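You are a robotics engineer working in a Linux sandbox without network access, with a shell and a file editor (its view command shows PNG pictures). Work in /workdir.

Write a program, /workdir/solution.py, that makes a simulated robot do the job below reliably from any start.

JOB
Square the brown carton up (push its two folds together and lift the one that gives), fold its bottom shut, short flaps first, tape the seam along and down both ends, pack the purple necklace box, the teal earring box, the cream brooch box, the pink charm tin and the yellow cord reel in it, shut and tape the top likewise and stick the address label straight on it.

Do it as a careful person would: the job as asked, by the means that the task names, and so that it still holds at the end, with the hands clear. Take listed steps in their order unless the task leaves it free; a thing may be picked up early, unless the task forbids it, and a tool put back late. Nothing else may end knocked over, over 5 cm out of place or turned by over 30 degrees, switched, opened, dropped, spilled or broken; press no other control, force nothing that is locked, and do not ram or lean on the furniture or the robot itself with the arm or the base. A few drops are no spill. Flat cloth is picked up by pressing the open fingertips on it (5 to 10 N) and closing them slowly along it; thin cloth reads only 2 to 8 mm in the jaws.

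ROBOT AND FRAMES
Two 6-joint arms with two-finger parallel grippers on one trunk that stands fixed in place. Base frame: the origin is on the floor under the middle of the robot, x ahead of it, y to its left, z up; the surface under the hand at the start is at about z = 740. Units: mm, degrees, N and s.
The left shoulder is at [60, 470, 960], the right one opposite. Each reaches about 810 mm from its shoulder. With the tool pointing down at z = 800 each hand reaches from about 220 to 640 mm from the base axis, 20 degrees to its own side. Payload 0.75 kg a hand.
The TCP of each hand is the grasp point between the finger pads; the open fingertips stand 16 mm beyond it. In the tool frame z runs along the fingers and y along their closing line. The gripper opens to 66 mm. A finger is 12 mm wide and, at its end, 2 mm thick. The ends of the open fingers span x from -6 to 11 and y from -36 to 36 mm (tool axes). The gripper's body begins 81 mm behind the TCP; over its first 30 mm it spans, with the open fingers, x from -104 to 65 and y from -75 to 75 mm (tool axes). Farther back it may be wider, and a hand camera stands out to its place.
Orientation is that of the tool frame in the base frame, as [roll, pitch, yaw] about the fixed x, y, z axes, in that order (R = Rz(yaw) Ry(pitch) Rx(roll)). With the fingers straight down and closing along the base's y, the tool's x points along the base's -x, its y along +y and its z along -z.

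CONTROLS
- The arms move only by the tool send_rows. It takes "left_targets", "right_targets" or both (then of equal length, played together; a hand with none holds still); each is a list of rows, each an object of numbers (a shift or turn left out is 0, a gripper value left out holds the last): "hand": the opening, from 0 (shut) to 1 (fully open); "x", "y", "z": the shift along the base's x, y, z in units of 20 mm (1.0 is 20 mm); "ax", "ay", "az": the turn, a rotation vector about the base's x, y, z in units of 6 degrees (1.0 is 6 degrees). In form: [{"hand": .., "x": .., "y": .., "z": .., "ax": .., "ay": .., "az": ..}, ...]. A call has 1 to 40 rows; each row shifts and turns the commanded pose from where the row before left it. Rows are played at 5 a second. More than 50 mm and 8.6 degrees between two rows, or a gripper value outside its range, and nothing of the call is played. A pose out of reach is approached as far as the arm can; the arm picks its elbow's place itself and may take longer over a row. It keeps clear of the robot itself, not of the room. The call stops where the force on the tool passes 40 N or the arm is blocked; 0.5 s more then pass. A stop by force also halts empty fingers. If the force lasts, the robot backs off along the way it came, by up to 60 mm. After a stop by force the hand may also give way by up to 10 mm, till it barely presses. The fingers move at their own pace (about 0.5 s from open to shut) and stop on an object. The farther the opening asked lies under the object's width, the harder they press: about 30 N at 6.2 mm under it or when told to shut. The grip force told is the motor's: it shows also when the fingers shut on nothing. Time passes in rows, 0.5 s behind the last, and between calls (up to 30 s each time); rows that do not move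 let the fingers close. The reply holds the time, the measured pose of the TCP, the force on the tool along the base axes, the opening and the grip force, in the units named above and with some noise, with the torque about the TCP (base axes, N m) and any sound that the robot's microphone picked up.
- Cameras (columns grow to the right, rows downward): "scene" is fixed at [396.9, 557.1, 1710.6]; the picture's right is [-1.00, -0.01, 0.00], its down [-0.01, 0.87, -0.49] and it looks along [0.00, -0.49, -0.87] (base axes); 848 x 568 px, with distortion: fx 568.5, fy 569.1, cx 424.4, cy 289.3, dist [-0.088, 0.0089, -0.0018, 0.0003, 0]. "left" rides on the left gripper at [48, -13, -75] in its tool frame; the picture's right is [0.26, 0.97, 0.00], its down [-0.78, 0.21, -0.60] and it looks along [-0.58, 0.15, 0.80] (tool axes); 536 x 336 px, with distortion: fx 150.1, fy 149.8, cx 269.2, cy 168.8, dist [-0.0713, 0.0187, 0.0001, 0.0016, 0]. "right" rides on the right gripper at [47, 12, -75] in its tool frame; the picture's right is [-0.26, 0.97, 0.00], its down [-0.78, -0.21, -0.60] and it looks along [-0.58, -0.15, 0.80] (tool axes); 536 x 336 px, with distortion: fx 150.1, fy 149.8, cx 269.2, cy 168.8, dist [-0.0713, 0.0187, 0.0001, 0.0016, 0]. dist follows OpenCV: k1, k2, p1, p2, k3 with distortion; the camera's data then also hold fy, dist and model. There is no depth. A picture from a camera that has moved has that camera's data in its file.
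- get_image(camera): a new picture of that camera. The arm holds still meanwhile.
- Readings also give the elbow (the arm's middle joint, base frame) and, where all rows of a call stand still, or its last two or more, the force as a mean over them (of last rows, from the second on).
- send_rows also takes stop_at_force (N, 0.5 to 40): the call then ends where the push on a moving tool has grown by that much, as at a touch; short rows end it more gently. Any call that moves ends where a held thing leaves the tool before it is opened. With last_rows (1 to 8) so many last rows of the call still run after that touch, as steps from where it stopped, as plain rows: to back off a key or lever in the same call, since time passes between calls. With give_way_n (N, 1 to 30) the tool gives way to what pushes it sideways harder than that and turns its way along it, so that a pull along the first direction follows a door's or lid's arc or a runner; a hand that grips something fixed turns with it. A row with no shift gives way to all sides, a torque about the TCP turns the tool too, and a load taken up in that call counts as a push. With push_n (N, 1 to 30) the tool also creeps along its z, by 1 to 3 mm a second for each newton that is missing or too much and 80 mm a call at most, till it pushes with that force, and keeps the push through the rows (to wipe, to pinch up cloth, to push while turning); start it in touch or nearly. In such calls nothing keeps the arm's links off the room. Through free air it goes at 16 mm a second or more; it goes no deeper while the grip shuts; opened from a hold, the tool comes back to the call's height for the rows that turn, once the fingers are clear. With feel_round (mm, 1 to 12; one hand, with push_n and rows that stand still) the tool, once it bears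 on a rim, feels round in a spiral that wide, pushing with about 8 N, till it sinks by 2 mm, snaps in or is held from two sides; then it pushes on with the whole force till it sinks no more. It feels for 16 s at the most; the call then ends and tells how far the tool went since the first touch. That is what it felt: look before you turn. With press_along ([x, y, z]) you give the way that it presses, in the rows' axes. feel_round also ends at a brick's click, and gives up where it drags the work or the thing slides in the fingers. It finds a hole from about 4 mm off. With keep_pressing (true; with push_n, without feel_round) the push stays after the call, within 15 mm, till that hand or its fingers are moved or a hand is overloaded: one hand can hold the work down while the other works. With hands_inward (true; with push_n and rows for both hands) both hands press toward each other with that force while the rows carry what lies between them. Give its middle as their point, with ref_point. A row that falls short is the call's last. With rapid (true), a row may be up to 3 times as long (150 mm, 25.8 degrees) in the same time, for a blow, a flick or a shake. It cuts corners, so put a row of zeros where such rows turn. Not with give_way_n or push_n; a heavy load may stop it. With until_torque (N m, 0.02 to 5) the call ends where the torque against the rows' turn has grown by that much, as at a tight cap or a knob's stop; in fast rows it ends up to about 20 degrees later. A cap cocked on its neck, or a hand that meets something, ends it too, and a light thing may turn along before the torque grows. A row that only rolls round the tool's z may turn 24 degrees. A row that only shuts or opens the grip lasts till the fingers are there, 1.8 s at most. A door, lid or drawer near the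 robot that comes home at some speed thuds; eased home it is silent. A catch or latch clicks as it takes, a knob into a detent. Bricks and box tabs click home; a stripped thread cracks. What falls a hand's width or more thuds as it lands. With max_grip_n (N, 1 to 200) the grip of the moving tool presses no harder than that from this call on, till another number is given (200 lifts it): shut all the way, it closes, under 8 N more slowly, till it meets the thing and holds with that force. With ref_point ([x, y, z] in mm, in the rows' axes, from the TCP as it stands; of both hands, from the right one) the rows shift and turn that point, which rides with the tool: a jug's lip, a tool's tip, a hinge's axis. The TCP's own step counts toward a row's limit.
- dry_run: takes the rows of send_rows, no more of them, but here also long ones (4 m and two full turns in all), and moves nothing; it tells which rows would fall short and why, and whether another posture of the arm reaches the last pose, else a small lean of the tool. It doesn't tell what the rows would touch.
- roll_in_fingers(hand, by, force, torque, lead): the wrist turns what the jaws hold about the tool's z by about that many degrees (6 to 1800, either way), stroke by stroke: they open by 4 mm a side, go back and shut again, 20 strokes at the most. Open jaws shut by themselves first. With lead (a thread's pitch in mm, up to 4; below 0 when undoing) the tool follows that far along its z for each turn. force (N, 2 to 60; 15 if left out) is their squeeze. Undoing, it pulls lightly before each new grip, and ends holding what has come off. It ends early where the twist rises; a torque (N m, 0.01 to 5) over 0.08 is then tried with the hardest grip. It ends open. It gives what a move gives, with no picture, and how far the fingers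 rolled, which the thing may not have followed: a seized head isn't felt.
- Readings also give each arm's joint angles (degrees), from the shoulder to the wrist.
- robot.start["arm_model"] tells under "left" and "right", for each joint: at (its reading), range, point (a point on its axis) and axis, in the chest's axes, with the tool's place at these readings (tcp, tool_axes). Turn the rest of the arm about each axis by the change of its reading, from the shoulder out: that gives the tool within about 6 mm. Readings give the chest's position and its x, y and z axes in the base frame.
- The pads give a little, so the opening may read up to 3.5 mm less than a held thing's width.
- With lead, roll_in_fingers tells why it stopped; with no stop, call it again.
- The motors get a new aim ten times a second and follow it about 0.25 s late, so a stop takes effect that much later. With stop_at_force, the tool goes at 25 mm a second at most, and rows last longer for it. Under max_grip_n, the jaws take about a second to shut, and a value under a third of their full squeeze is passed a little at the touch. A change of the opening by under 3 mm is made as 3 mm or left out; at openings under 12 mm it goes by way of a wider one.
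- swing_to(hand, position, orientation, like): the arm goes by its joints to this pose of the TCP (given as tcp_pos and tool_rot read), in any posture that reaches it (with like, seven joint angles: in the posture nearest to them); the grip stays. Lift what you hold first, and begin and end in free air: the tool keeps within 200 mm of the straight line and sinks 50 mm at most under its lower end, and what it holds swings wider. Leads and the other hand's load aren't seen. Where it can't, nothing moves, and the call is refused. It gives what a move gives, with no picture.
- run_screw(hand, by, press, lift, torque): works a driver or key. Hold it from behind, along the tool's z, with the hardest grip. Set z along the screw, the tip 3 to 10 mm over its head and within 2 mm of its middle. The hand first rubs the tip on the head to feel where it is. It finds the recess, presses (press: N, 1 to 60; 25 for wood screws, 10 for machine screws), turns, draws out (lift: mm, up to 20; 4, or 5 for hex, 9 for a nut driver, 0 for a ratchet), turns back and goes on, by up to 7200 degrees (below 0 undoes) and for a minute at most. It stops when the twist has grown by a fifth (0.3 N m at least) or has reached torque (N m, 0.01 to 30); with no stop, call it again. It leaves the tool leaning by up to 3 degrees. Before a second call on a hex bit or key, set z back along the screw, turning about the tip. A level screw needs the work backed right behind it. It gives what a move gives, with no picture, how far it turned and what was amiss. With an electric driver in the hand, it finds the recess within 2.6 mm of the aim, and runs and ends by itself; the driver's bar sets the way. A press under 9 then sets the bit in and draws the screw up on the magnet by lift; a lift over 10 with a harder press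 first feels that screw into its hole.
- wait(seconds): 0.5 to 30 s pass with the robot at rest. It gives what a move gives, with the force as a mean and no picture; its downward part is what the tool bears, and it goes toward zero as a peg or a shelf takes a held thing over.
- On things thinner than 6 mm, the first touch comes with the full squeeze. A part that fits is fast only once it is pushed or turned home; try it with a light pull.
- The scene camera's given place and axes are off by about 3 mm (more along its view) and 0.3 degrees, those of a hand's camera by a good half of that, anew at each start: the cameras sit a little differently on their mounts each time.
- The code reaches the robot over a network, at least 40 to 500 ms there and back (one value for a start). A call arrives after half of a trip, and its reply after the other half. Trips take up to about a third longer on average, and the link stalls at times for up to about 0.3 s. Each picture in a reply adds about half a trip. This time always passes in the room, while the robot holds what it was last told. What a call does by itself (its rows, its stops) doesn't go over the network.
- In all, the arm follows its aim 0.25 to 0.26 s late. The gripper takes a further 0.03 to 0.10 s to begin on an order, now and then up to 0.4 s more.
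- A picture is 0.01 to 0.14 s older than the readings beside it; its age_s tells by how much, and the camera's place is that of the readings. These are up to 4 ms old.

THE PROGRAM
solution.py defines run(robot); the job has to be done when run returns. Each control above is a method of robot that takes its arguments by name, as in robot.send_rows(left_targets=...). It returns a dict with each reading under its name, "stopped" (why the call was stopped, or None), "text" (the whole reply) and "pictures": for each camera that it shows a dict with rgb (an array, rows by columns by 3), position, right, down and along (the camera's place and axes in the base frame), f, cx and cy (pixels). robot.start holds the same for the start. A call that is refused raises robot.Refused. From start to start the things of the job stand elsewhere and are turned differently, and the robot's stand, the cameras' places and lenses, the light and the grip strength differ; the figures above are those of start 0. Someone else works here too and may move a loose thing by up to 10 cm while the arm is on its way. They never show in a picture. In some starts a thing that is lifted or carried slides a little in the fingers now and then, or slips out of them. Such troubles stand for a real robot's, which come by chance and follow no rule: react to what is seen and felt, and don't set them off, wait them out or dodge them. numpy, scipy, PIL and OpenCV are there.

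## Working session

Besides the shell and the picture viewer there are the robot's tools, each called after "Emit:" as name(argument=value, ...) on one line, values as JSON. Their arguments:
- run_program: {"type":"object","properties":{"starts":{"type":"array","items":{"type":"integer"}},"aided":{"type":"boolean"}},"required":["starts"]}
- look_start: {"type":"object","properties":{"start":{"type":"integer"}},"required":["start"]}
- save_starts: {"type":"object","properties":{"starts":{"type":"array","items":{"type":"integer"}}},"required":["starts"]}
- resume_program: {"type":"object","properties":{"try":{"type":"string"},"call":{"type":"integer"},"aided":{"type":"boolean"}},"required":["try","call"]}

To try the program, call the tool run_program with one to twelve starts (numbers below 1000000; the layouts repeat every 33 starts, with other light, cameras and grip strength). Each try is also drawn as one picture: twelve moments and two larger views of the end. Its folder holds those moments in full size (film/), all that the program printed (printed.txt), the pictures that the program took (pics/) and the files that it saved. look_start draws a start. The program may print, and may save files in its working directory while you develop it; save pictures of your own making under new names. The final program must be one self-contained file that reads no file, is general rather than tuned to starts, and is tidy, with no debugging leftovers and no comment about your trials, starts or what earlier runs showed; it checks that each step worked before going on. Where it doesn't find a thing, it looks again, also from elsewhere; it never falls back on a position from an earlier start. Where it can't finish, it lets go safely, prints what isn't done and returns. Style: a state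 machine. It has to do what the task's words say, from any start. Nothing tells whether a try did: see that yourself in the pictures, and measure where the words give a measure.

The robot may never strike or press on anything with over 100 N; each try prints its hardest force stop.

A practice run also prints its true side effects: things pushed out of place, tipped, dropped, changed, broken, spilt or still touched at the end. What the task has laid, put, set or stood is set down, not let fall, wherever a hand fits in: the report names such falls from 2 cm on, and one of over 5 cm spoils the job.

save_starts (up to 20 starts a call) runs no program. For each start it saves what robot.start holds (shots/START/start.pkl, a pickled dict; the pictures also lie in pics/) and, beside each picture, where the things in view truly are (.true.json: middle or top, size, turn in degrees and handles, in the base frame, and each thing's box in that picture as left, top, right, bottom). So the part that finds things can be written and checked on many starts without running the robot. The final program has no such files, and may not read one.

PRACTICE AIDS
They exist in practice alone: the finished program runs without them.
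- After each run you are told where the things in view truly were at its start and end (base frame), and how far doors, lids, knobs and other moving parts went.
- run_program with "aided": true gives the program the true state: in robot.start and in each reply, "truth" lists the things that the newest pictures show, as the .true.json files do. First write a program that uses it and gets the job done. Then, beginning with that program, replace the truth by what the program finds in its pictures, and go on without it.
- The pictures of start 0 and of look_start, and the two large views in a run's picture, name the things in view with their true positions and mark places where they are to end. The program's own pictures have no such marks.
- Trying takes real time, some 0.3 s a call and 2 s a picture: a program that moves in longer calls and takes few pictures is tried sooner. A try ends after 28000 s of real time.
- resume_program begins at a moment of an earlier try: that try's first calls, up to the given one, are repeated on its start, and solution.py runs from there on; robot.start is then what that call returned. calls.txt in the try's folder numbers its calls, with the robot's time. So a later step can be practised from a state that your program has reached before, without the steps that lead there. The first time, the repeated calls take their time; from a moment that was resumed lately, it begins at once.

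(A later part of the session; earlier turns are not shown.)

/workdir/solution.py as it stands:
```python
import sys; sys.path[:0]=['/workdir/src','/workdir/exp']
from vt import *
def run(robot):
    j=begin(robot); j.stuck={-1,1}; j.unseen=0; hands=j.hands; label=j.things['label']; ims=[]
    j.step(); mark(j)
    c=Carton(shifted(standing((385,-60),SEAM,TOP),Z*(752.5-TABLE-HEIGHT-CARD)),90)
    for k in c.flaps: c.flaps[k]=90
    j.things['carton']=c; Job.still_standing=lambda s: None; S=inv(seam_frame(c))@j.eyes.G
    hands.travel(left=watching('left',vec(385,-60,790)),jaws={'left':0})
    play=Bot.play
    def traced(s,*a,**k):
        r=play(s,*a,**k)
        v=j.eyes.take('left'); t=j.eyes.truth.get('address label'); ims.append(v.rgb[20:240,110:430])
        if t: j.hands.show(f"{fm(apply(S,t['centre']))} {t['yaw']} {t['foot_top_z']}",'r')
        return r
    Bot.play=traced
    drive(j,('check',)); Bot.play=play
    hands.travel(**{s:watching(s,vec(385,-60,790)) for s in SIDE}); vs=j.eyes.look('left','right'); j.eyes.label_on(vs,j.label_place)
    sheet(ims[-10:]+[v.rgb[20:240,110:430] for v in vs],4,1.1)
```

Emit:
resume_program(try="096_start6", call=49, aided=true)

```text
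start 6: the program ran to its end; ended at 215 s after 63 calls; force stops 0; side effects: none; picture: runs/103_start6/film.png
truly, at the start (base frame, mm): brown carton middle [457.0, 46.0, 742.0], turned -125.0 degrees; purple necklace box middle [540.0, 352.0, 765.0], turned -87.0 degrees; brown carton inside top [420.0, 71.0, 818.0], turned -125.0 degrees; teal earring box middle [436.0, 389.0, 767.0], turned -87.0 degrees; cream brooch box middle [446.0, 296.0, 766.0], turned -87.0 degrees; pink charm tin middle [337.0, 379.0, 768.0], turned -84.0 degrees; yellow cord reel middle [346.0, 285.0, 769.0], turned -84.0 degrees; address label middle [314.0, -462.0, 815.0], turned -95.0 degrees; brown carton back bottom flap middle [298.0, -26.0, 751.0], turned to 0.0 degrees (shut 90.0, open 0.0); brown carton right bottom flap middle [281.0, -57.0, 744.0], turned to -0.0 degrees (shut 90.0, open 0.0); brown carton back wall middle [370.0, -77.0, 751.0], turned to 178.0 degrees (shut 90.0, open 0.0); grey project board middle [436.0, 341.0, 745.0], turned -84.0 degrees; brown carton back top flap middle [443.0, -128.0, 751.0], turned to 0.0 degrees (shut 90.0, open 0.0); brown carton front bottom flap middle [384.0, 97.0, 742.0], turned to 0.0 degrees (shut 90.0, open 0.0); brown carton left bottom flap middle [407.0, 123.0, 748.0], turned to 0.0 degrees (shut 90.0, open 0.0); brown carton left wall middle [477.0, 74.0, 748.0], turned to 2.0 degrees (shut 90.0, open 0.0)
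truly, at the end (base frame, mm): brown carton middle [456.0, 47.0, 742.0], turned -125.0 degrees; purple necklace box middle [540.0, 352.0, 765.0], turned -87.0 degrees; brown carton inside top [419.0, 73.0, 818.0], turned -125.0 degrees; teal earring box middle [436.0, 389.0, 767.0], turned -87.0 degrees; cream brooch box middle [446.0, 296.0, 766.0], turned -87.0 degrees; pink charm tin middle [337.0, 379.0, 768.0], turned -84.0 degrees; yellow cord reel middle [346.0, 285.0, 769.0], turned -84.0 degrees; address label middle [398.0, -42.0, 753.0], turned 56.0 degrees; brown carton left bottom flap middle [407.0, 125.0, 748.0], turned to 0.0 degrees (shut 90.0, open 0.0); red tape gun middle [459.0, -289.0, 769.0], turned 8.0 degrees; brown carton front bottom flap middle [383.0, 99.0, 742.0], turned to 0.0 degrees (shut 90.0, open 0.0); label feeder middle [340.0, -464.0, 777.0], turned -95.0 degrees; brown carton left wall middle [476.0, 76.0, 748.0], turned to 2.0 degrees (shut 90.0, open 0.0); brown carton back top flap middle [441.0, -126.0, 751.0], turned to 0.0 degrees (shut 90.0, open 0.0); brown carton back bottom flap middle [296.0, -23.0, 751.0], turned to 0.0 degrees (shut 90.0, open 0.0); grey project board middle [436.0, 341.0, 745.0], turned -84.0 degrees
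truly, parts that move: brown carton back bottom flap turns from 90 (shut) to 0 (open) degrees: 0 at the start, 0 to 0 on the way, 0 at the end; brown carton right bottom flap turns from 90 (shut) to 0 (open) degrees: -0 at the start, -0 to -0 on the way, -0 at the end; brown carton back wall turns from 90 (shut) to 0 (open) degrees: 178 at the start, 178 to 178 on the way, 178 at the end; brown carton back top flap turns from 90 (shut) to 0 (open) degrees: 0 at the start, 0 to 0 on the way, 0 at the end; brown carton front bottom flap turns from 90 (shut) to 0 (open) degrees: 0 at the start, 0 to 0 on the way, 0 at the end; brown carton left bottom flap turns from 90 (shut) to 0 (open) degrees: 0 at the start, 0 to 0 on the way, 0 at the end; brown carton left wall turns from 90 (shut) to 0 (open) degrees: 2 at the start, 2 to 2 on the way, 2 at the end; brown carton left top flap turns from 90 (shut) to 0 (open) degrees: 0 at the start, 0 to 0 on the way, 0 at the end
    [53] chose 36 6
[67] t=155 lay_label
    [68] 0.0,26.0 9.1
  [70] -40,29,106 55.0 [816.0, 900.0] | R p=377,-44,889 e=-1,0,-1 r=-0,0,0 F=-13,-8,2 j=0
    [73] hanging -10.9,-2.3,-1.4 0.42
  [75] -50,24,58 55.0 [768.0, 853.0] | R p=366,-41,841 e=-4,0,-2 r=-0,0,-0 F=-0,-3,4 j=0
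  [77] -46,27,62 56.0 [772.0, 857.0] | R p=371,-40,845 e=1,1,1 r=-0,-0,0 F=-11,-8,2 j=0
  [79] -24,28,50 55.0 [759.0, 844.0] | R p=390,-52,833 e=3,1,0 r=0,-1,-0 F=-14,-8,3 j=0
  [81] -26,24,48 56.0 [759.0, 844.0] | R p=387,-54,833 e=-0,-0,-0 r=-0,0,0 F=8,6,-3 j=0
  [83] -12,25,38 56.0 [753.0, 829.0] | R p=402,-63,817 e=0,-0,1 r=-0,0,0 F=-12,-7,5 j=0
  [85] -6,25,28 56.0 [753.0, 807.0] | R p=413,-71,795 e=0,-1,0 r=-0,0,0 F=-14,-8,5 j=0
    [88] hanging -0.3,-1.2,0.1 0.48
  [90] -6,25,28 56.0 [753.0, 807.0] | R p=413,-71,795 e=0,-1,0 r=-0,0,0 F=-14,-8,6 j=0
[90] t=182 pin_label
  [92] -6,25,28 56.0 [753.0, 807.0] | R p=413,-71,795 e=0,-1,0 r=-0,0,0 F=-14,-7,5 j=0
  [94] -6,25,28 56.0 [753.0, 807.0] | R p=413,-71,795 e=0,-1,0 r=-0,0,0 F=-15,-8,6 j=0
  [96] -6,25,28 56.0 [753.0, 807.0] | R p=413,-71,795 e=0,-1,0 r=-0,0,0 F=-14,-8,6 j=0
  [98] -6,25,28 56.0 [753.0, 807.0] | R p=413,-71,795 e=0,-1,0 r=-0,0,0 F=-14,-8,6 j=0
  [100] -5,24,26 56.0 [753.0, 806.0] | R p=413,-72,795 e=-0,-1,-0 r=-0,0,0 F=-14,-7,4 j=0
  [102] -6,23,26 57.0 [753.0, 805.0] | R p=411,-70,793 e=-2,0,-2 r=-0,0,1 F=-13,-6,4 j=0
  [104] -5,24,26 57.0 [753.0, 803.0] | R p=415,-72,801 e=2,-2,2 r=0,0,0 F=7,5,-9 j=16
  [106] 4,24,2 57.0 [753.0, 757.0] | R p=459,-102,838 e=0,-1,-0 r=-0,0,0 F=-2,1,-8 j=16
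  [108] 2,25,0 56.0 [753.0, 753.0] | R p=459,-102,838 e=0,-1,-0 r=-0,0,0 F=-2,0,-8 j=16
    [112] label 2,26 yaw 0.9 0.51 true 2,25,0 yaw 0 z 753,753
```

View /workdir/v/m.png

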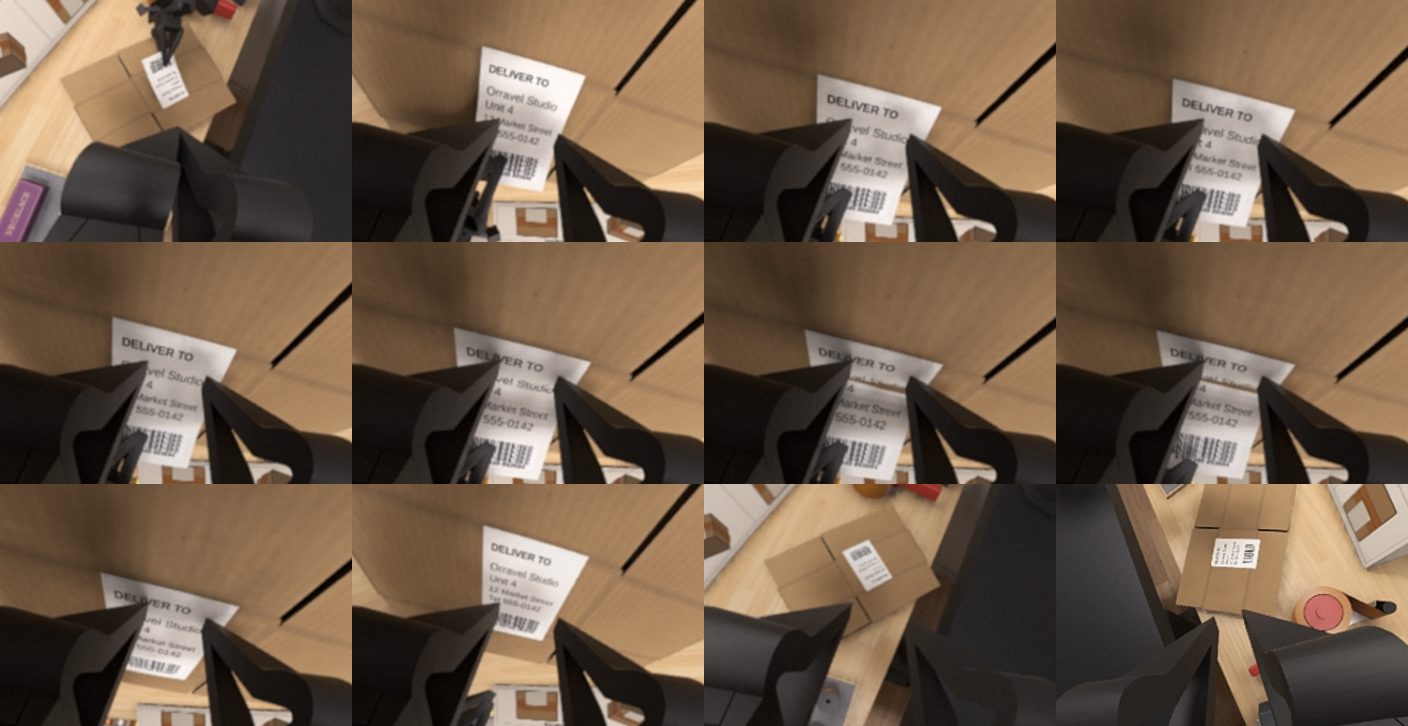

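```bash
cd /workdir; cp src/stub.txt solution.py; rm -rf old/src_104; cp -r src old/src_104
df -h /workdir | tail -1
```

```text
/dev/vda        252G  5.6G   76G   7% /
```

Emit:
run_program(starts=[12,13,14,15,16,17,18,19,20,21,22,23], aided=true)

```text
start 12: the program ran to its end; ended at 1471 s after 776 calls; force stops 0; side effects: none; picture: runs/104_start12/film.png
truly, at the start (base frame, mm): brown carton middle [436.0, 58.0, 742.0], turned -71.0 degrees; purple necklace box middle [556.0, 484.0, 765.0], turned -21.0 degrees; brown carton inside top [394.0, 43.0, 818.0], turned -71.0 degrees; teal earring box middle [479.0, 404.0, 767.0], turned -22.0 degrees; cream brooch box middle [568.0, 374.0, 766.0], turned -21.0 degrees; pink charm tin middle [447.0, 310.0, 768.0], turned -19.0 degrees; yellow cord reel middle [536.0, 280.0, 769.0], turned -19.0 degrees; address label middle [379.0, -427.0, 815.0], turned -111.0 degrees; brown carton left bottom flap middle [344.0, 63.0, 748.0], turned to 0.0 degrees (shut 90.0, open 0.0); brown carton front bottom flap middle [352.0, 28.0, 742.0], turned to 0.0 degrees (shut 90.0, open 0.0); grey project board middle [523.0, 384.0, 745.0], turned -19.0 degrees; brown carton back bottom flap middle [401.0, -113.0, 751.0], turned to 0.0 degrees (shut 90.0, open 0.0); brown carton left wall middle [424.0, 91.0, 748.0], turned to 2.0 degrees (shut 90.0, open 0.0); brown carton back wall middle [485.0, -84.0, 751.0], turned to 178.0 degrees (shut 90.0, open 0.0); brown carton left top flap middle [504.0, 119.0, 748.0], turned to 0.0 degrees (shut 90.0, open 0.0); brown carton front top flap middle [520.0, 87.0, 742.0], turned to 0.0 degrees (shut 90.0, open 0.0)
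truly, at the end (base frame, mm): brown carton middle [325.0, -114.0, 792.0], turned 145.0 degrees; address label middle [386.0, -32.0, 845.0], turned 55.0 degrees; brown carton front top flap middle [347.0, -83.0, 843.0], turned to 90.2 degrees (shut 90.0, open 0.0); brown carton left top flap middle [426.0, -94.0, 836.0], turned to 94.8 degrees (shut 90.0, open 0.0); brown carton back top flap middle [387.0, -16.0, 843.0], turned to 90.4 degrees (shut 90.0, open 0.0); brown carton right top flap middle [308.0, -6.0, 837.0], turned to 93.5 degrees (shut 90.0, open 0.0); brown carton right wall middle [276.0, 15.0, 792.0], turned to 87.5 degrees (shut 90.0, open 0.0); label feeder middle [404.0, -436.0, 777.0], turned -111.0 degrees; red tape gun middle [488.0, -272.0, 769.0], turned -10.0 degrees; brown carton back wall middle [409.0, 15.0, 792.0], turned to 92.5 degrees (shut 90.0, open 0.0); grey project board middle [523.0, 384.0, 745.0], turned -19.0 degrees
truly, parts that move: brown carton left bottom flap turns from 90 (shut) to 0 (open) degrees: 0 at the start, 0 to 160.3 on the way, 89.7 at the end; brown carton front bottom flap turns from 90 (shut) to 0 (open) degrees: 0 at the start, -1.8 to 90.4 on the way, 90 at the end; brown carton back bottom flap turns from 90 (shut) to 0 (open) degrees: 0 at the start, -1.6 to 90.5 on the way, 90.3 at the end; brown carton left wall turns from 90 (shut) to 0 (open) degrees: 2 at the start, 2 to 135 on the way, 87.5 at the end; brown carton back wall turns from 90 (shut) to 0 (open) degrees: 178 at the start, 45 to 178 on the way, 92.5 at the end; brown carton left top flap turns from 90 (shut) to 0 (open) degrees: 0 at the start, 0 to 158.7 on the way, 94.8 at the end; brown carton front top flap turns from 90 (shut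) to 0 (open) degrees: 0 at the start, -117.1 to 90.4 on the way, 90.2 at the end; brown carton back top flap turns from 90 (shut) to 0 (open) degrees: 0 at the start, -116.2 to 90.4 on the way, 90.4 at the end
None [-1, 1] 5 True

start 13: the program ran to its end; ended at 734 s after 220 calls; force stops 0; side effects: none; picture: runs/104_start13/film.png
truly, at the start (base frame, mm): brown carton middle [424.0, 11.0, 742.0], turned -93.0 degrees; purple necklace box middle [709.0, 307.0, 765.0], turned -75.0 degrees; brown carton inside top [380.0, 13.0, 818.0], turned -93.0 degrees; teal earring box middle [599.0, 322.0, 767.0], turned -75.0 degrees; cream brooch box middle [628.0, 233.0, 766.0], turned -75.0 degrees; pink charm tin middle [504.0, 292.0, 768.0], turned -72.0 degrees; yellow cord reel middle [533.0, 202.0, 769.0], turned -72.0 degrees; address label middle [393.0, -562.0, 815.0], turned -56.0 degrees; brown carton back bottom flap middle [328.0, -135.0, 751.0], turned to 0.0 degrees (shut 90.0, open 0.0); brown carton front bottom flap middle [336.0, 15.0, 742.0], turned to 0.0 degrees (shut 90.0, open 0.0); brown carton back wall middle [417.0, -139.0, 751.0], turned to 178.0 degrees (shut 90.0, open 0.0); brown carton left bottom flap middle [341.0, 50.0, 748.0], turned to 0.0 degrees (shut 90.0, open 0.0); brown carton left wall middle [426.0, 46.0, 748.0], turned to 2.0 degrees (shut 90.0, open 0.0); brown carton back top flap middle [505.0, -144.0, 751.0], turned to 0.0 degrees (shut 90.0, open 0.0); brown carton front top flap middle [513.0, 6.0, 742.0], turned to 0.0 degrees (shut 90.0, open 0.0); brown carton left top flap middle [511.0, 41.0, 748.0], turned to 0.0 degrees (shut 90.0, open 0.0)
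truly, at the end (base frame, mm): brown carton middle [402.0, -100.0, 866.0], turned -134.0 degrees; purple necklace box middle [712.0, 310.0, 765.0], turned -77.0 degrees; brown carton inside top [347.0, -47.0, 822.0], turned -134.0 degrees; teal earring box middle [602.0, 328.0, 767.0], turned -77.0 degrees; cream brooch box middle [629.0, 238.0, 766.0], turned -77.0 degrees; pink charm tin middle [506.0, 299.0, 768.0], turned -73.0 degrees; yellow cord reel middle [533.0, 209.0, 769.0], turned -74.0 degrees; address label middle [393.0, -562.0, 815.0], turned -56.0 degrees; brown carton right top flap middle [252.0, -194.0, 951.0], turned to 0.1 degrees (shut 90.0, open 0.0); brown carton back top flap middle [252.0, -125.0, 955.0], turned to 0.3 degrees (shut 90.0, open 0.0); brown carton front top flap middle [402.0, -100.0, 955.0], turned to 0.7 degrees (shut 90.0, open 0.0); brown carton right wall middle [252.0, -194.0, 866.0], turned to 35.6 degrees (shut 90.0, open 0.0); brown carton left top flap middle [403.0, -31.0, 951.0], turned to -0.3 degrees (shut 90.0, open 0.0); brown carton back wall middle [252.0, -125.0, 866.0], turned to 144.4 degrees (shut 90.0, open 0.0); brown carton left wall middle [403.0, -31.0, 866.0], turned to 35.6 degrees (shut 90.0, open 0.0); brown carton right bottom flap middle [252.0, -194.0, 782.0], turned to 0.2 degrees (shut 90.0, open 0.0)
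truly, parts that move: brown carton back bottom flap turns from 90 (shut) to 0 (open) degrees: 0 at the start, 0 to 0.3 on the way, 0.3 at the end; brown carton front bottom flap turns from 90 (shut) to 0 (open) degrees: 0 at the start, 0 to 1.3 on the way, 1.3 at the end; brown carton back wall turns from 90 (shut) to 0 (open) degrees: 178 at the start, 102.4 to 178 on the way, 144.4 at the end; brown carton left bottom flap turns from 90 (shut) to 0 (open) degrees: 0 at the start, -0.8 to 0.1 on the way, -0.8 at the end; brown carton left wall turns from 90 (shut) to 0 (open) degrees: 2 at the start, 2 to 77.6 on the way, 35.6 at the end; brown carton back top flap turns from 90 (shut) to 0 (open) degrees: 0 at the start, 0 to 0.3 on the way, 0.3 at the end; brown carton front top flap turns from 90 (shut) to 0 (open) degrees: 0 at the start, 0 to 1.3 on the way, 0.7 at the end; brown carton left top flap turns from 90 (shut) to 0 (open) degrees: 0 at the start, -1.3 to 0 on the way, -0.3 at the end
None [] 0 False

start 14: the program ran to its end; ended at 1479 s after 773 calls; force stops 0; side effects: none; picture: runs/104_start14/film.png
truly, at the start (base frame, mm): purple necklace box middle [388.0, 464.0, 765.0], turned 43.0 degrees; brown carton inside top [381.0, 93.0, 818.0], turned -94.0 degrees; teal earring box middle [427.0, 361.0, 767.0], turned 43.0 degrees; cream brooch box middle [492.0, 429.0, 766.0], turned 44.0 degrees; pink charm tin middle [500.0, 292.0, 768.0], turned 46.0 degrees; yellow cord reel middle [565.0, 360.0, 769.0], turned 46.0 degrees; address label middle [397.0, -435.0, 815.0], turned -82.0 degrees; grey project board middle [464.0, 392.0, 745.0], turned 46.0 degrees; brown carton back bottom flap middle [327.0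, -54.0, 751.0], turned to 0.0 degrees (shut 90.0, open 0.0); brown carton back wall middle [415.0, -60.0, 751.0], turned to 178.0 degrees (shut 90.0, open 0.0); brown carton front bottom flap middle [337.0, 96.0, 742.0], turned to 0.0 degrees (shut 90.0, open 0.0); brown carton left bottom flap middle [343.0, 131.0, 748.0], turned to 0.0 degrees (shut 90.0, open 0.0); brown carton left wall middle [428.0, 125.0, 748.0], turned to 2.0 degrees (shut 90.0, open 0.0); brown carton back top flap middle [504.0, -66.0, 751.0], turned to 0.0 degrees (shut 90.0, open 0.0); brown carton front top flap middle [514.0, 84.0, 742.0], turned to 0.0 degrees (shut 90.0, open 0.0); brown carton left top flap middle [513.0, 119.0, 748.0], turned to 0.0 degrees (shut 90.0, open 0.0)
truly, at the end (base frame, mm): brown carton middle [328.0, -118.0, 792.0], turned 144.0 degrees; address label middle [391.0, -35.0, 845.0], turned 54.0 degrees; brown carton front top flap middle [350.0, -87.0, 843.0], turned to 90.3 degrees (shut 90.0, open 0.0); brown carton left top flap middle [429.0, -99.0, 836.0], turned to 94.7 degrees (shut 90.0, open 0.0); brown carton back top flap middle [391.0, -21.0, 843.0], turned to 90.4 degrees (shut 90.0, open 0.0); brown carton right top flap middle [312.0, -9.0, 836.0], turned to 95.4 degrees (shut 90.0, open 0.0); red tape gun middle [443.0, -247.0, 769.0], turned -1.0 degrees; brown carton right wall middle [281.0, 12.0, 792.0], turned to 87.5 degrees (shut 90.0, open 0.0); label feeder middle [422.0, -432.0, 777.0], turned -82.0 degrees; brown carton back wall middle [414.0, 10.0, 792.0], turned to 92.5 degrees (shut 90.0, open 0.0); grey project board middle [464.0, 392.0, 745.0], turned 46.0 degrees
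truly, parts that move: brown carton back bottom flap turns from 90 (shut) to 0 (open) degrees: 0 at the start, -1.5 to 90.5 on the way, 90.3 at the end; brown carton back wall turns from 90 (shut) to 0 (open) degrees: 178 at the start, 45 to 178 on the way, 92.5 at the end; brown carton front bottom flap turns from 90 (shut) to 0 (open) degrees: 0 at the start, -1.4 to 90.4 on the way, 90 at the end; brown carton left bottom flap turns from 90 (shut) to 0 (open) degrees: 0 at the start, -1.3 to 159.6 on the way, 89.7 at the end; brown carton left wall turns from 90 (shut) to 0 (open) degrees: 2 at the start, 2 to 135 on the way, 87.5 at the end; brown carton back top flap turns from 90 (shut) to 0 (open) degrees: 0 at the start, -115.3 to 90.5 on the way, 90.4 at the end; brown carton front top flap turns from 90 (shut) to 0 (open) degrees: 0 at the start, -117.4 to 90.4 on the way, 90.3 at the end; brown carton left top flap turns from 90 (shut) to 0 (open) degrees: 0 at the start, 0 to 158.7 on the way, 94.7 at the end
None [-1, 1] 5 True

start 15: the program ran to its end; ended at 1623 s after 781 calls; force stops 0; side effects: none; picture: runs/104_start15/film.png
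truly, at the start (base frame, mm): brown carton middle [389.0, 63.0, 742.0], turned -83.0 degrees; purple necklace box middle [600.0, 318.0, 765.0], turned -107.0 degrees; brown carton inside top [345.0, 58.0, 818.0], turned -83.0 degrees; teal earring box middle [516.0, 389.0, 767.0], turned -108.0 degrees; cream brooch box middle [492.0, 298.0, 766.0], turned -107.0 degrees; pink charm tin middle [419.0, 415.0, 768.0], turned -105.0 degrees; yellow cord reel middle [395.0, 324.0, 769.0], turned -105.0 degrees; address label middle [405.0, -442.0, 815.0], turned -76.0 degrees; brown carton back bottom flap middle [320.0, -96.0, 751.0], turned to 0.0 degrees (shut 90.0, open 0.0); brown carton back wall middle [408.0, -85.0, 751.0], turned to 178.0 degrees (shut 90.0, open 0.0); brown carton front bottom flap middle [301.0, 52.0, 742.0], turned to 0.0 degrees (shut 90.0, open 0.0); brown carton left bottom flap middle [301.0, 88.0, 748.0], turned to 0.0 degrees (shut 90.0, open 0.0); brown carton left wall middle [385.0, 98.0, 748.0], turned to 2.0 degrees (shut 90.0, open 0.0); brown carton back top flap middle [496.0, -74.0, 751.0], turned to 0.0 degrees (shut 90.0, open 0.0); brown carton front top flap middle [477.0, 74.0, 742.0], turned to 0.0 degrees (shut 90.0, open 0.0); brown carton left top flap middle [469.0, 109.0, 748.0], turned to 0.0 degrees (shut 90.0, open 0.0)
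truly, at the end (base frame, mm): brown carton middle [331.0, -117.0, 792.0], turned 144.0 degrees; address label middle [391.0, -35.0, 845.0], turned 54.0 degrees; brown carton front top flap middle [353.0, -86.0, 843.0], turned to 90.2 degrees (shut 90.0, open 0.0); brown carton left top flap middle [432.0, -97.0, 836.0], turned to 94.8 degrees (shut 90.0, open 0.0); brown carton back top flap middle [393.0, -20.0, 843.0], turned to 90.4 degrees (shut 90.0, open 0.0); brown carton right top flap middle [314.0, -8.0, 836.0], turned to 95.4 degrees (shut 90.0, open 0.0); brown carton left wall middle [464.0, -118.0, 792.0], turned to 87.5 degrees (shut 90.0, open 0.0); brown carton right wall middle [282.0, 13.0, 792.0], turned to 87.5 degrees (shut 90.0, open 0.0); label feeder middle [430.0, -436.0, 777.0], turned -76.0 degrees; brown carton back wall middle [415.0, 11.0, 792.0], turned to 92.5 degrees (shut 90.0, open 0.0); red tape gun middle [511.0, -266.0, 769.0], turned -6.0 degrees; grey project board middle [499.0, 344.0, 745.0], turned -105.0 degrees
truly, parts that move: brown carton back bottom flap turns from 90 (shut) to 0 (open) degrees: 0 at the start, 0 to 90.5 on the way, 90.2 at the end; brown carton back wall turns from 90 (shut) to 0 (open) degrees: 178 at the start, 45 to 178 on the way, 92.5 at the end; brown carton front bottom flap turns from 90 (shut) to 0 (open) degrees: 0 at the start, -0.9 to 90.5 on the way, 90 at the end; brown carton left bottom flap turns from 90 (shut) to 0 (open) degrees: 0 at the start, -0.4 to 160 on the way, 89.7 at the end; brown carton left wall turns from 90 (shut) to 0 (open) degrees: 2 at the start, 2 to 135 on the way, 87.5 at the end; brown carton back top flap turns from 90 (shut) to 0 (open) degrees: 0 at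 the start, -116.4 to 90.5 on the way, 90.4 at the end; brown carton front top flap turns from 90 (shut) to 0 (open) degrees: 0 at the start, -116.4 to 90.4 on the way, 90.2 at the end; brown carton left top flap turns from 90 (shut) to 0 (open) degrees: 0 at the start, 0 to 158.8 on the way, 94.8 at the end
None [-1, 1] 5 True

start 16: the program ran to its end; ended at 1621 s after 872 calls; force stops 1, the hardest at 40 N; side effects: none; picture: runs/104_start16/film.png
truly, at the start (base frame, mm): brown carton middle [462.0, 27.0, 742.0], turned -91.0 degrees; purple necklace box middle [679.0, 273.0, 765.0], turned -123.0 degrees; brown carton inside top [418.0, 28.0, 818.0], turned -91.0 degrees; teal earring box middle [616.0, 365.0, 767.0], turned -123.0 degrees; cream brooch box middle [569.0, 284.0, 766.0], turned -123.0 degrees; pink charm tin middle [530.0, 415.0, 768.0], turned -120.0 degrees; yellow cord reel middle [483.0, 334.0, 769.0], turned -120.0 degrees; address label middle [335.0, -466.0, 815.0], turned -108.0 degrees; brown carton back bottom flap middle [370.0, -121.0, 751.0], turned to 0.0 degrees (shut 90.0, open 0.0); brown carton front bottom flap middle [373.0, 29.0, 742.0], turned to 0.0 degrees (shut 90.0, open 0.0); brown carton left bottom flap middle [378.0, 64.0, 748.0], turned to 0.0 degrees (shut 90.0, open 0.0); brown carton back wall middle [458.0, -123.0, 751.0], turned to 178.0 degrees (shut 90.0, open 0.0); brown carton left wall middle [463.0, 62.0, 748.0], turned to 2.0 degrees (shut 90.0, open 0.0); brown carton back top flap middle [547.0, -125.0, 751.0], turned to 0.0 degrees (shut 90.0, open 0.0); brown carton front top flap middle [551.0, 24.0, 742.0], turned to 0.0 degrees (shut 90.0, open 0.0); brown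 carton left top flap middle [548.0, 60.0, 748.0], turned to 0.0 degrees (shut 90.0, open 0.0)
truly, at the end (base frame, mm): brown carton middle [324.0, -114.0, 792.0], turned 144.0 degrees; address label middle [384.0, -32.0, 845.0], turned 54.0 degrees; brown carton front top flap middle [346.0, -83.0, 843.0], turned to 90.3 degrees (shut 90.0, open 0.0); brown carton left top flap middle [425.0, -94.0, 836.0], turned to 94.5 degrees (shut 90.0, open 0.0); brown carton back top flap middle [386.0, -16.0, 843.0], turned to 90.4 degrees (shut 90.0, open 0.0); brown carton right top flap middle [307.0, -5.0, 836.0], turned to 95.2 degrees (shut 90.0, open 0.0); brown carton left wall middle [457.0, -114.0, 792.0], turned to 87.5 degrees (shut 90.0, open 0.0); brown carton right wall middle [275.0, 16.0, 792.0], turned to 87.5 degrees (shut 90.0, open 0.0); red tape gun middle [493.0, -287.0, 769.0], turned 1.0 degrees; brown carton back wall middle [408.0, 15.0, 792.0], turned to 92.5 degrees (shut 90.0, open 0.0); label feeder middle [360.0, -474.0, 777.0], turned -108.0 degrees; brown carton back bottom flap middle [386.0, -16.0, 742.0], turned to 90.0 degrees (shut 90.0, open 0.0)
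truly, parts that move: brown carton back bottom flap turns from 90 (shut) to 0 (open) degrees: 0 at the start, -1.5 to 90.5 on the way, 90 at the end; brown carton front bottom flap turns from 90 (shut) to 0 (open) degrees: 0 at the start, -0.8 to 90.5 on the way, 90 at the end; brown carton left bottom flap turns from 90 (shut) to 0 (open) degrees: 0 at the start, -0.6 to 160.1 on the way, 89.7 at the end; brown carton back wall turns from 90 (shut) to 0 (open) degrees: 178 at the start, 45 to 178 on the way, 92.5 at the end; brown carton left wall turns from 90 (shut) to 0 (open) degrees: 2 at the start, 2 to 135 on the way, 87.5 at the end; brown carton back top flap turns from 90 (shut) to 0 (open) degrees: 0 at the start, -113.5 to 90.5 on the way, 90.4 at the end; brown carton front top flap turns from 90 (shut) to 0 (open) degrees: 0 at the start, -117.6 to 90.4 on the way, 90.3 at the end; brown carton left top flap turns from 90 (shut) to 0 (open) degrees: 0 at the start, 0 to 158.4 on the way, 94.5 at the end
None [-1, 1] 5 True

start 17: the program ran to its end; ended at 1624 s after 781 calls; force stops 0; side effects: none; picture: runs/104_start17/film.png
truly, at the start (base frame, mm): brown carton middle [430.0, 40.0, 742.0], turned -90.0 degrees; purple necklace box middle [444.0, 409.0, 765.0], turned 42.0 degrees; brown carton inside top [385.0, 40.0, 818.0], turned -90.0 degrees; teal earring box middle [482.0, 304.0, 767.0], turned 42.0 degrees; cream brooch box middle [548.0, 371.0, 766.0], turned 42.0 degrees; pink charm tin middle [553.0, 234.0, 768.0], turned 45.0 degrees; yellow cord reel middle [619.0, 301.0, 769.0], turned 45.0 degrees; address label middle [406.0, -486.0, 815.0], turned -120.0 degrees; grey project board middle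 [519.0, 335.0, 745.0], turned 45.0 degrees; brown carton back bottom flap middle [341.0, -110.0, 751.0], turned to 0.0 degrees (shut 90.0, open 0.0); brown carton front bottom flap middle [341.0, 40.0, 742.0], turned to 0.0 degrees (shut 90.0, open 0.0); brown carton back wall middle [430.0, -110.0, 751.0], turned to 178.0 degrees (shut 90.0, open 0.0); brown carton left bottom flap middle [345.0, 75.0, 748.0], turned to 0.0 degrees (shut 90.0, open 0.0); brown carton left wall middle [430.0, 75.0, 748.0], turned to 2.0 degrees (shut 90.0, open 0.0); brown carton left top flap middle [515.0, 75.0, 748.0], turned to 0.0 degrees (shut 90.0, open 0.0); brown carton back top flap middle [519.0, -110.0, 751.0], turned to 0.0 degrees (shut 90.0, open 0.0)
truly, at the end (base frame, mm): brown carton middle [322.0, -116.0, 792.0], turned 143.0 degrees; address label middle [387.0, -33.0, 845.0], turned 52.0 degrees; brown carton front top flap middle [345.0, -86.0, 843.0], turned to 90.3 degrees (shut 90.0, open 0.0); brown carton left top flap middle [424.0, -99.0, 836.0], turned to 94.9 degrees (shut 90.0, open 0.0); brown carton back top flap middle [386.0, -20.0, 843.0], turned to 90.4 degrees (shut 90.0, open 0.0); brown carton right top flap middle [307.0, -8.0, 836.0], turned to 94.4 degrees (shut 90.0, open 0.0); red tape gun middle [444.0, -284.0, 769.0], turned -9.0 degrees; brown carton right wall middle [276.0, 14.0, 792.0], turned to 87.5 degrees (shut 90.0, open 0.0); brown carton back wall middle [409.0, 10.0, 792.0], turned to 92.5 degrees (shut 90.0, open 0.0); grey project board middle [519.0, 335.0, 745.0], turned 45.0 degrees; label feeder middle [428.0, -499.0, 777.0], turned -120.0 degrees
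truly, parts that move: brown carton back bottom flap turns from 90 (shut) to 0 (open) degrees: 0 at the start, -1.1 to 90.5 on the way, 90.2 at the end; brown carton front bottom flap turns from 90 (shut) to 0 (open) degrees: 0 at the start, -1.9 to 90.4 on the way, 90.2 at the end; brown carton back wall turns from 90 (shut) to 0 (open) degrees: 178 at the start, 45 to 178 on the way, 92.5 at the end; brown carton left bottom flap turns from 90 (shut) to 0 (open) degrees: 0 at the start, -0.9 to 159.4 on the way, 89.7 at the end; brown carton left wall turns from 90 (shut) to 0 (open) degrees: 2 at the start, 2 to 135 on the way, 87.5 at the end; brown carton left top flap turns from 90 (shut) to 0 (open) degrees: 0 at the start, 0 to 158.7 on the way, 94.9 at the end; brown carton back top flap turns from 90 (shut) to 0 (open) degrees: 0 at the start, -116.1 to 90.4 on the way, 90.4 at the end; brown carton front top flap turns from 90 (shut) to 0 (open) degrees: 0 at the start, -116.8 to 90.5 on the way, 90.3 at the end
None [-1, 1] 5 True

start 18: the program ran to its end; ended at 690 s after 412 calls; force stops 1, the hardest at 40 N; side effects: none; picture: runs/104_start18/film.png
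truly, at the start (base frame, mm): brown carton middle [372.0, 98.0, 742.0], turned -93.0 degrees; purple necklace box middle [447.0, 338.0, 765.0], turned 89.0 degrees; brown carton inside top [328.0, 101.0, 818.0], turned -93.0 degrees; teal earring box middle [548.0, 293.0, 767.0], turned 89.0 degrees; cream brooch box middle [545.0, 387.0, 766.0], turned 89.0 degrees; pink charm tin middle [648.0, 296.0, 768.0], turned 92.0 degrees; yellow cord reel middle [645.0, 390.0, 769.0], turned 92.0 degrees; address label middle [328.0, -414.0, 815.0], turned -80.0 degrees; brown carton back wall middle [364.0, -52.0, 751.0], turned to 178.0 degrees (shut 90.0, open 0.0); brown carton back bottom flap middle [275.0, -47.0, 751.0], turned to 0.0 degrees (shut 90.0, open 0.0); brown carton back top flap middle [452.0, -57.0, 751.0], turned to 0.0 degrees (shut 90.0, open 0.0); grey project board middle [552.0, 341.0, 745.0], turned 92.0 degrees; brown carton front bottom flap middle [284.0, 103.0, 742.0], turned to 0.0 degrees (shut 90.0, open 0.0); brown carton left wall middle [374.0, 133.0, 748.0], turned to 2.0 degrees (shut 90.0, open 0.0); brown carton front top flap middle [461.0, 93.0, 742.0], turned to 0.0 degrees (shut 90.0, open 0.0); brown carton left bottom flap middle [290.0, 138.0, 748.0], turned to 0.0 degrees (shut 90.0, open 0.0)
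truly, at the end (base frame, mm): brown carton middle [318.0, -114.0, 866.0], turned -35.0 degrees; purple necklace box middle [447.0, 338.0, 765.0], turned 89.0 degrees; brown carton inside top [361.0, -51.0, 911.0], turned -35.0 degrees; teal earring box middle [548.0, 293.0, 767.0], turned 89.0 degrees; cream brooch box middle [545.0, 387.0, 766.0], turned 89.0 degrees; pink charm tin middle [648.0, 296.0, 768.0], turned 92.0 degrees; yellow cord reel middle [645.0, 390.0, 769.0], turned 92.0 degrees; address label middle [328.0, -414.0, 815.0], turned -80.0 degrees; brown carton front bottom flap middle [334.0, -90.0, 942.0], turned to 49.9 degrees (shut 90.0, open 0.0); brown carton right bottom flap middle [426.0, -93.0, 909.0], turned to 96.3 degrees (shut 90.0, open 0.0); brown carton back bottom flap middle [394.0, -15.0, 942.0], turned to 49.7 degrees (shut 90.0, open 0.0); brown carton left bottom flap middle [303.0, -12.0, 910.0], turned to 95.1 degrees (shut 90.0, open 0.0); brown carton right wall middle [456.0, -116.0, 866.0], turned to 87.4 degrees (shut 90.0, open 0.0); brown carton left wall middle [272.0, 11.0, 866.0], turned to 87.4 degrees (shut 90.0, open 0.0); red tape gun middle [384.0, -238.0, 769.0], turned -19.0 degrees; brown carton front top flap middle [318.0, -113.0, 778.0], turned to 1.0 degrees (shut 90.0, open 0.0)
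truly, parts that move: brown carton back wall turns from 90 (shut) to 0 (open) degrees: 178 at the start, 45 to 178 on the way, 92.6 at the end; brown carton back bottom flap turns from 90 (shut) to 0 (open) degrees: 0 at the start, 0 to 90.5 on the way, 49.7 at the end; brown carton back top flap turns from 90 (shut) to 0 (open) degrees: 0 at the start, 0 to 5.1 on the way, 1.1 at the end; brown carton front bottom flap turns from 90 (shut) to 0 (open) degrees: 0 at the start, -1.7 to 90.4 on the way, 49.9 at the end; brown carton left wall turns from 90 (shut) to 0 (open) degrees: 2 at the start, 2 to 135 on the way, 87.4 at the end; brown carton front top flap turns from 90 (shut) to 0 (open) degrees: 0 at the start, 0 to 6.6 on the way, 1 at the end; brown carton left bottom flap turns from 90 (shut) to 0 (open) degrees: 0 at the start, -1.2 to 159.2 on the way, 95.1 at the end; brown carton left top flap turns from 90 (shut) to 0 (open) degrees: 0 at the start, 0 to 0 on the way, 0 at the end
None [] 0 False

start 19: the program ran to its end; ended at 1487 s after 785 calls; force stops 0; side effects: none; picture: runs/104_start19/film.png
truly, at the start (base frame, mm): brown carton middle [390.0, 26.0, 742.0], turned -84.0 degrees; purple necklace box middle [587.0, 228.0, 765.0], turned 169.0 degrees; brown carton inside top [345.0, 21.0, 818.0], turned -84.0 degrees; teal earring box middle [648.0, 321.0, 767.0], turned 169.0 degrees; cream brooch box middle [555.0, 333.0, 766.0], turned 169.0 degrees; pink charm tin middle [661.0, 420.0, 768.0], turned 172.0 degrees; yellow cord reel middle [568.0, 432.0, 769.0], turned 172.0 degrees; address label middle [335.0, -468.0, 815.0], turned -112.0 degrees; brown carton back bottom flap middle [318.0,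 -133.0, 751.0], turned to 0.0 degrees (shut 90.0, open 0.0); brown carton back wall middle [406.0, -123.0, 751.0], turned to 178.0 degrees (shut 90.0, open 0.0); brown carton front bottom flap middle [301.0, 16.0, 742.0], turned to 0.0 degrees (shut 90.0, open 0.0); brown carton left bottom flap middle [302.0, 51.0, 748.0], turned to 0.0 degrees (shut 90.0, open 0.0); brown carton left wall middle [386.0, 60.0, 748.0], turned to 2.0 degrees (shut 90.0, open 0.0); brown carton back top flap middle [495.0, -114.0, 751.0], turned to 0.0 degrees (shut 90.0, open 0.0); grey project board middle [601.0, 332.0, 745.0], turned 172.0 degrees; brown carton front top flap middle [478.0, 35.0, 742.0], turned to 0.0 degrees (shut 90.0, open 0.0)
truly, at the end (base frame, mm): brown carton middle [333.0, -120.0, 792.0], turned 144.0 degrees; address label middle [395.0, -39.0, 845.0], turned 54.0 degrees; brown carton front top flap middle [355.0, -88.0, 843.0], turned to 90.3 degrees (shut 90.0, open 0.0); brown carton left top flap middle [434.0, -100.0, 836.0], turned to 94.5 degrees (shut 90.0, open 0.0); brown carton back top flap middle [395.0, -22.0, 843.0], turned to 90.4 degrees (shut 90.0, open 0.0); brown carton right top flap middle [316.0, -11.0, 836.0], turned to 94.9 degrees (shut 90.0, open 0.0); brown carton right wall middle [284.0, 10.0, 792.0], turned to 87.5 degrees (shut 90.0, open 0.0); red tape gun middle [488.0, -297.0, 769.0], turned 4.0 degrees; brown carton back wall middle [417.0, 9.0, 792.0], turned to 92.5 degrees (shut 90.0, open 0.0); label feeder middle [359.0, -478.0, 777.0], turned -112.0 degrees
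truly, parts that move: brown carton back bottom flap turns from 90 (shut) to 0 (open) degrees: 0 at the start, -1.6 to 90.5 on the way, 90.3 at the end; brown carton back wall turns from 90 (shut) to 0 (open) degrees: 178 at the start, 45 to 178 on the way, 92.5 at the end; brown carton front bottom flap turns from 90 (shut) to 0 (open) degrees: 0 at the start, -1.5 to 90.5 on the way, 90 at the end; brown carton left bottom flap turns from 90 (shut) to 0 (open) degrees: 0 at the start, -0.1 to 160.3 on the way, 89.7 at the end; brown carton left wall turns from 90 (shut) to 0 (open) degrees: 2 at the start, 2 to 135 on the way, 87.5 at the end; brown carton back top flap turns from 90 (shut) to 0 (open) degrees: 0 at the start, -115.6 to 90.5 on the way, 90.4 at the end; brown carton front top flap turns from 90 (shut) to 0 (open) degrees: 0 at the start, -117.4 to 90.4 on the way, 90.3 at the end; brown carton left top flap turns from 90 (shut) to 0 (open) degrees: 0 at the start, 0 to 158.3 on the way, 94.5 at the end
None [-1, 1] 5 True

start 20: the program ran to its end; ended at 1496 s after 793 calls; force stops 0; side effects: none; picture: runs/104_start20/film.png
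truly, at the start (base frame, mm): brown carton middle [403.0, 39.0, 742.0], turned -89.0 degrees; purple necklace box middle [668.0, 271.0, 765.0], turned -120.0 degrees; brown carton inside top [358.0, 39.0, 818.0], turned -89.0 degrees; teal earring box middle [601.0, 359.0, 767.0], turned -120.0 degrees; cream brooch box middle [558.0, 276.0, 766.0], turned -120.0 degrees; pink charm tin middle [512.0, 405.0, 768.0], turned -117.0 degrees; yellow cord reel middle [469.0, 322.0, 769.0], turned -117.0 degrees; address label middle [393.0, -484.0, 815.0], turned -63.0 degrees; brown carton back bottom flap middle [316.0, -112.0, 751.0], turned to 0.0 degrees (shut 90.0, open 0.0); brown carton back wall middle [405.0, -111.0, 751.0], turned to 178.0 degrees (shut 90.0, open 0.0); brown carton front bottom flap middle [314.0, 38.0, 742.0], turned to 0.0 degrees (shut 90.0, open 0.0); brown carton left bottom flap middle [317.0, 73.0, 748.0], turned to 0.0 degrees (shut 90.0, open 0.0); brown carton left wall middle [402.0, 74.0, 748.0], turned to 2.0 degrees (shut 90.0, open 0.0); brown carton back top flap middle [494.0, -109.0, 751.0], turned to 0.0 degrees (shut 90.0, open 0.0); brown carton front top flap middle [491.0, 41.0, 742.0], turned to 0.0 degrees (shut 90.0, open 0.0); brown carton left top flap middle [487.0, 76.0, 748.0], turned to 0.0 degrees (shut 90.0, open 0.0)
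truly, at the end (base frame, mm): brown carton middle [326.0, -116.0, 792.0], turned 145.0 degrees; address label middle [358.0, -76.0, 845.0], turned 55.0 degrees; brown carton front top flap middle [348.0, -85.0, 843.0], turned to 90.4 degrees (shut 90.0, open 0.0); brown carton left top flap middle [427.0, -95.0, 836.0], turned to 94.8 degrees (shut 90.0, open 0.0); brown carton back top flap middle [387.0, -18.0, 843.0], turned to 90.4 degrees (shut 90.0, open 0.0); brown carton right top flap middle [308.0, -8.0, 836.0], turned to 95.5 degrees (shut 90.0, open 0.0); red tape gun middle [451.0, -280.0, 769.0], turned 2.0 degrees; brown carton right wall middle [276.0, 13.0, 792.0], turned to 87.5 degrees (shut 90.0, open 0.0); brown carton back wall middle [409.0, 13.0, 792.0], turned to 92.5 degrees (shut 90.0, open 0.0); label feeder middle [416.0, -473.0, 777.0], turned -63.0 degrees
truly, parts that move: brown carton back bottom flap turns from 90 (shut) to 0 (open) degrees: 0 at the start, 0 to 90.5 on the way, 90.3 at the end; brown carton back wall turns from 90 (shut) to 0 (open) degrees: 178 at the start, 45 to 178 on the way, 92.5 at the end; brown carton front bottom flap turns from 90 (shut) to 0 (open) degrees: 0 at the start, -2 to 90.5 on the way, 90.1 at the end; brown carton left bottom flap turns from 90 (shut) to 0 (open) degrees: 0 at the start, -0.9 to 160 on the way, 89.7 at the end; brown carton left wall turns from 90 (shut) to 0 (open) degrees: 2 at the start, 2 to 135 on the way, 87.5 at the end; brown carton back top flap turns from 90 (shut) to 0 (open) degrees: 0 at the start, -118.7 to 90.5 on the way, 90.4 at the end; brown carton front top flap turns from 90 (shut) to 0 (open) degrees: 0 at the start, -116.2 to 90.4 on the way, 90.4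 at the end; brown carton left top flap turns from 90 (shut) to 0 (open) degrees: 0 at the start, 0 to 158.7 on the way, 94.8 at the end
None [-1, 1] 5 True

start 21: the program ran to its end; ended at 1469 s after 787 calls; force stops 0; side effects: none; picture: runs/104_start21/film.png
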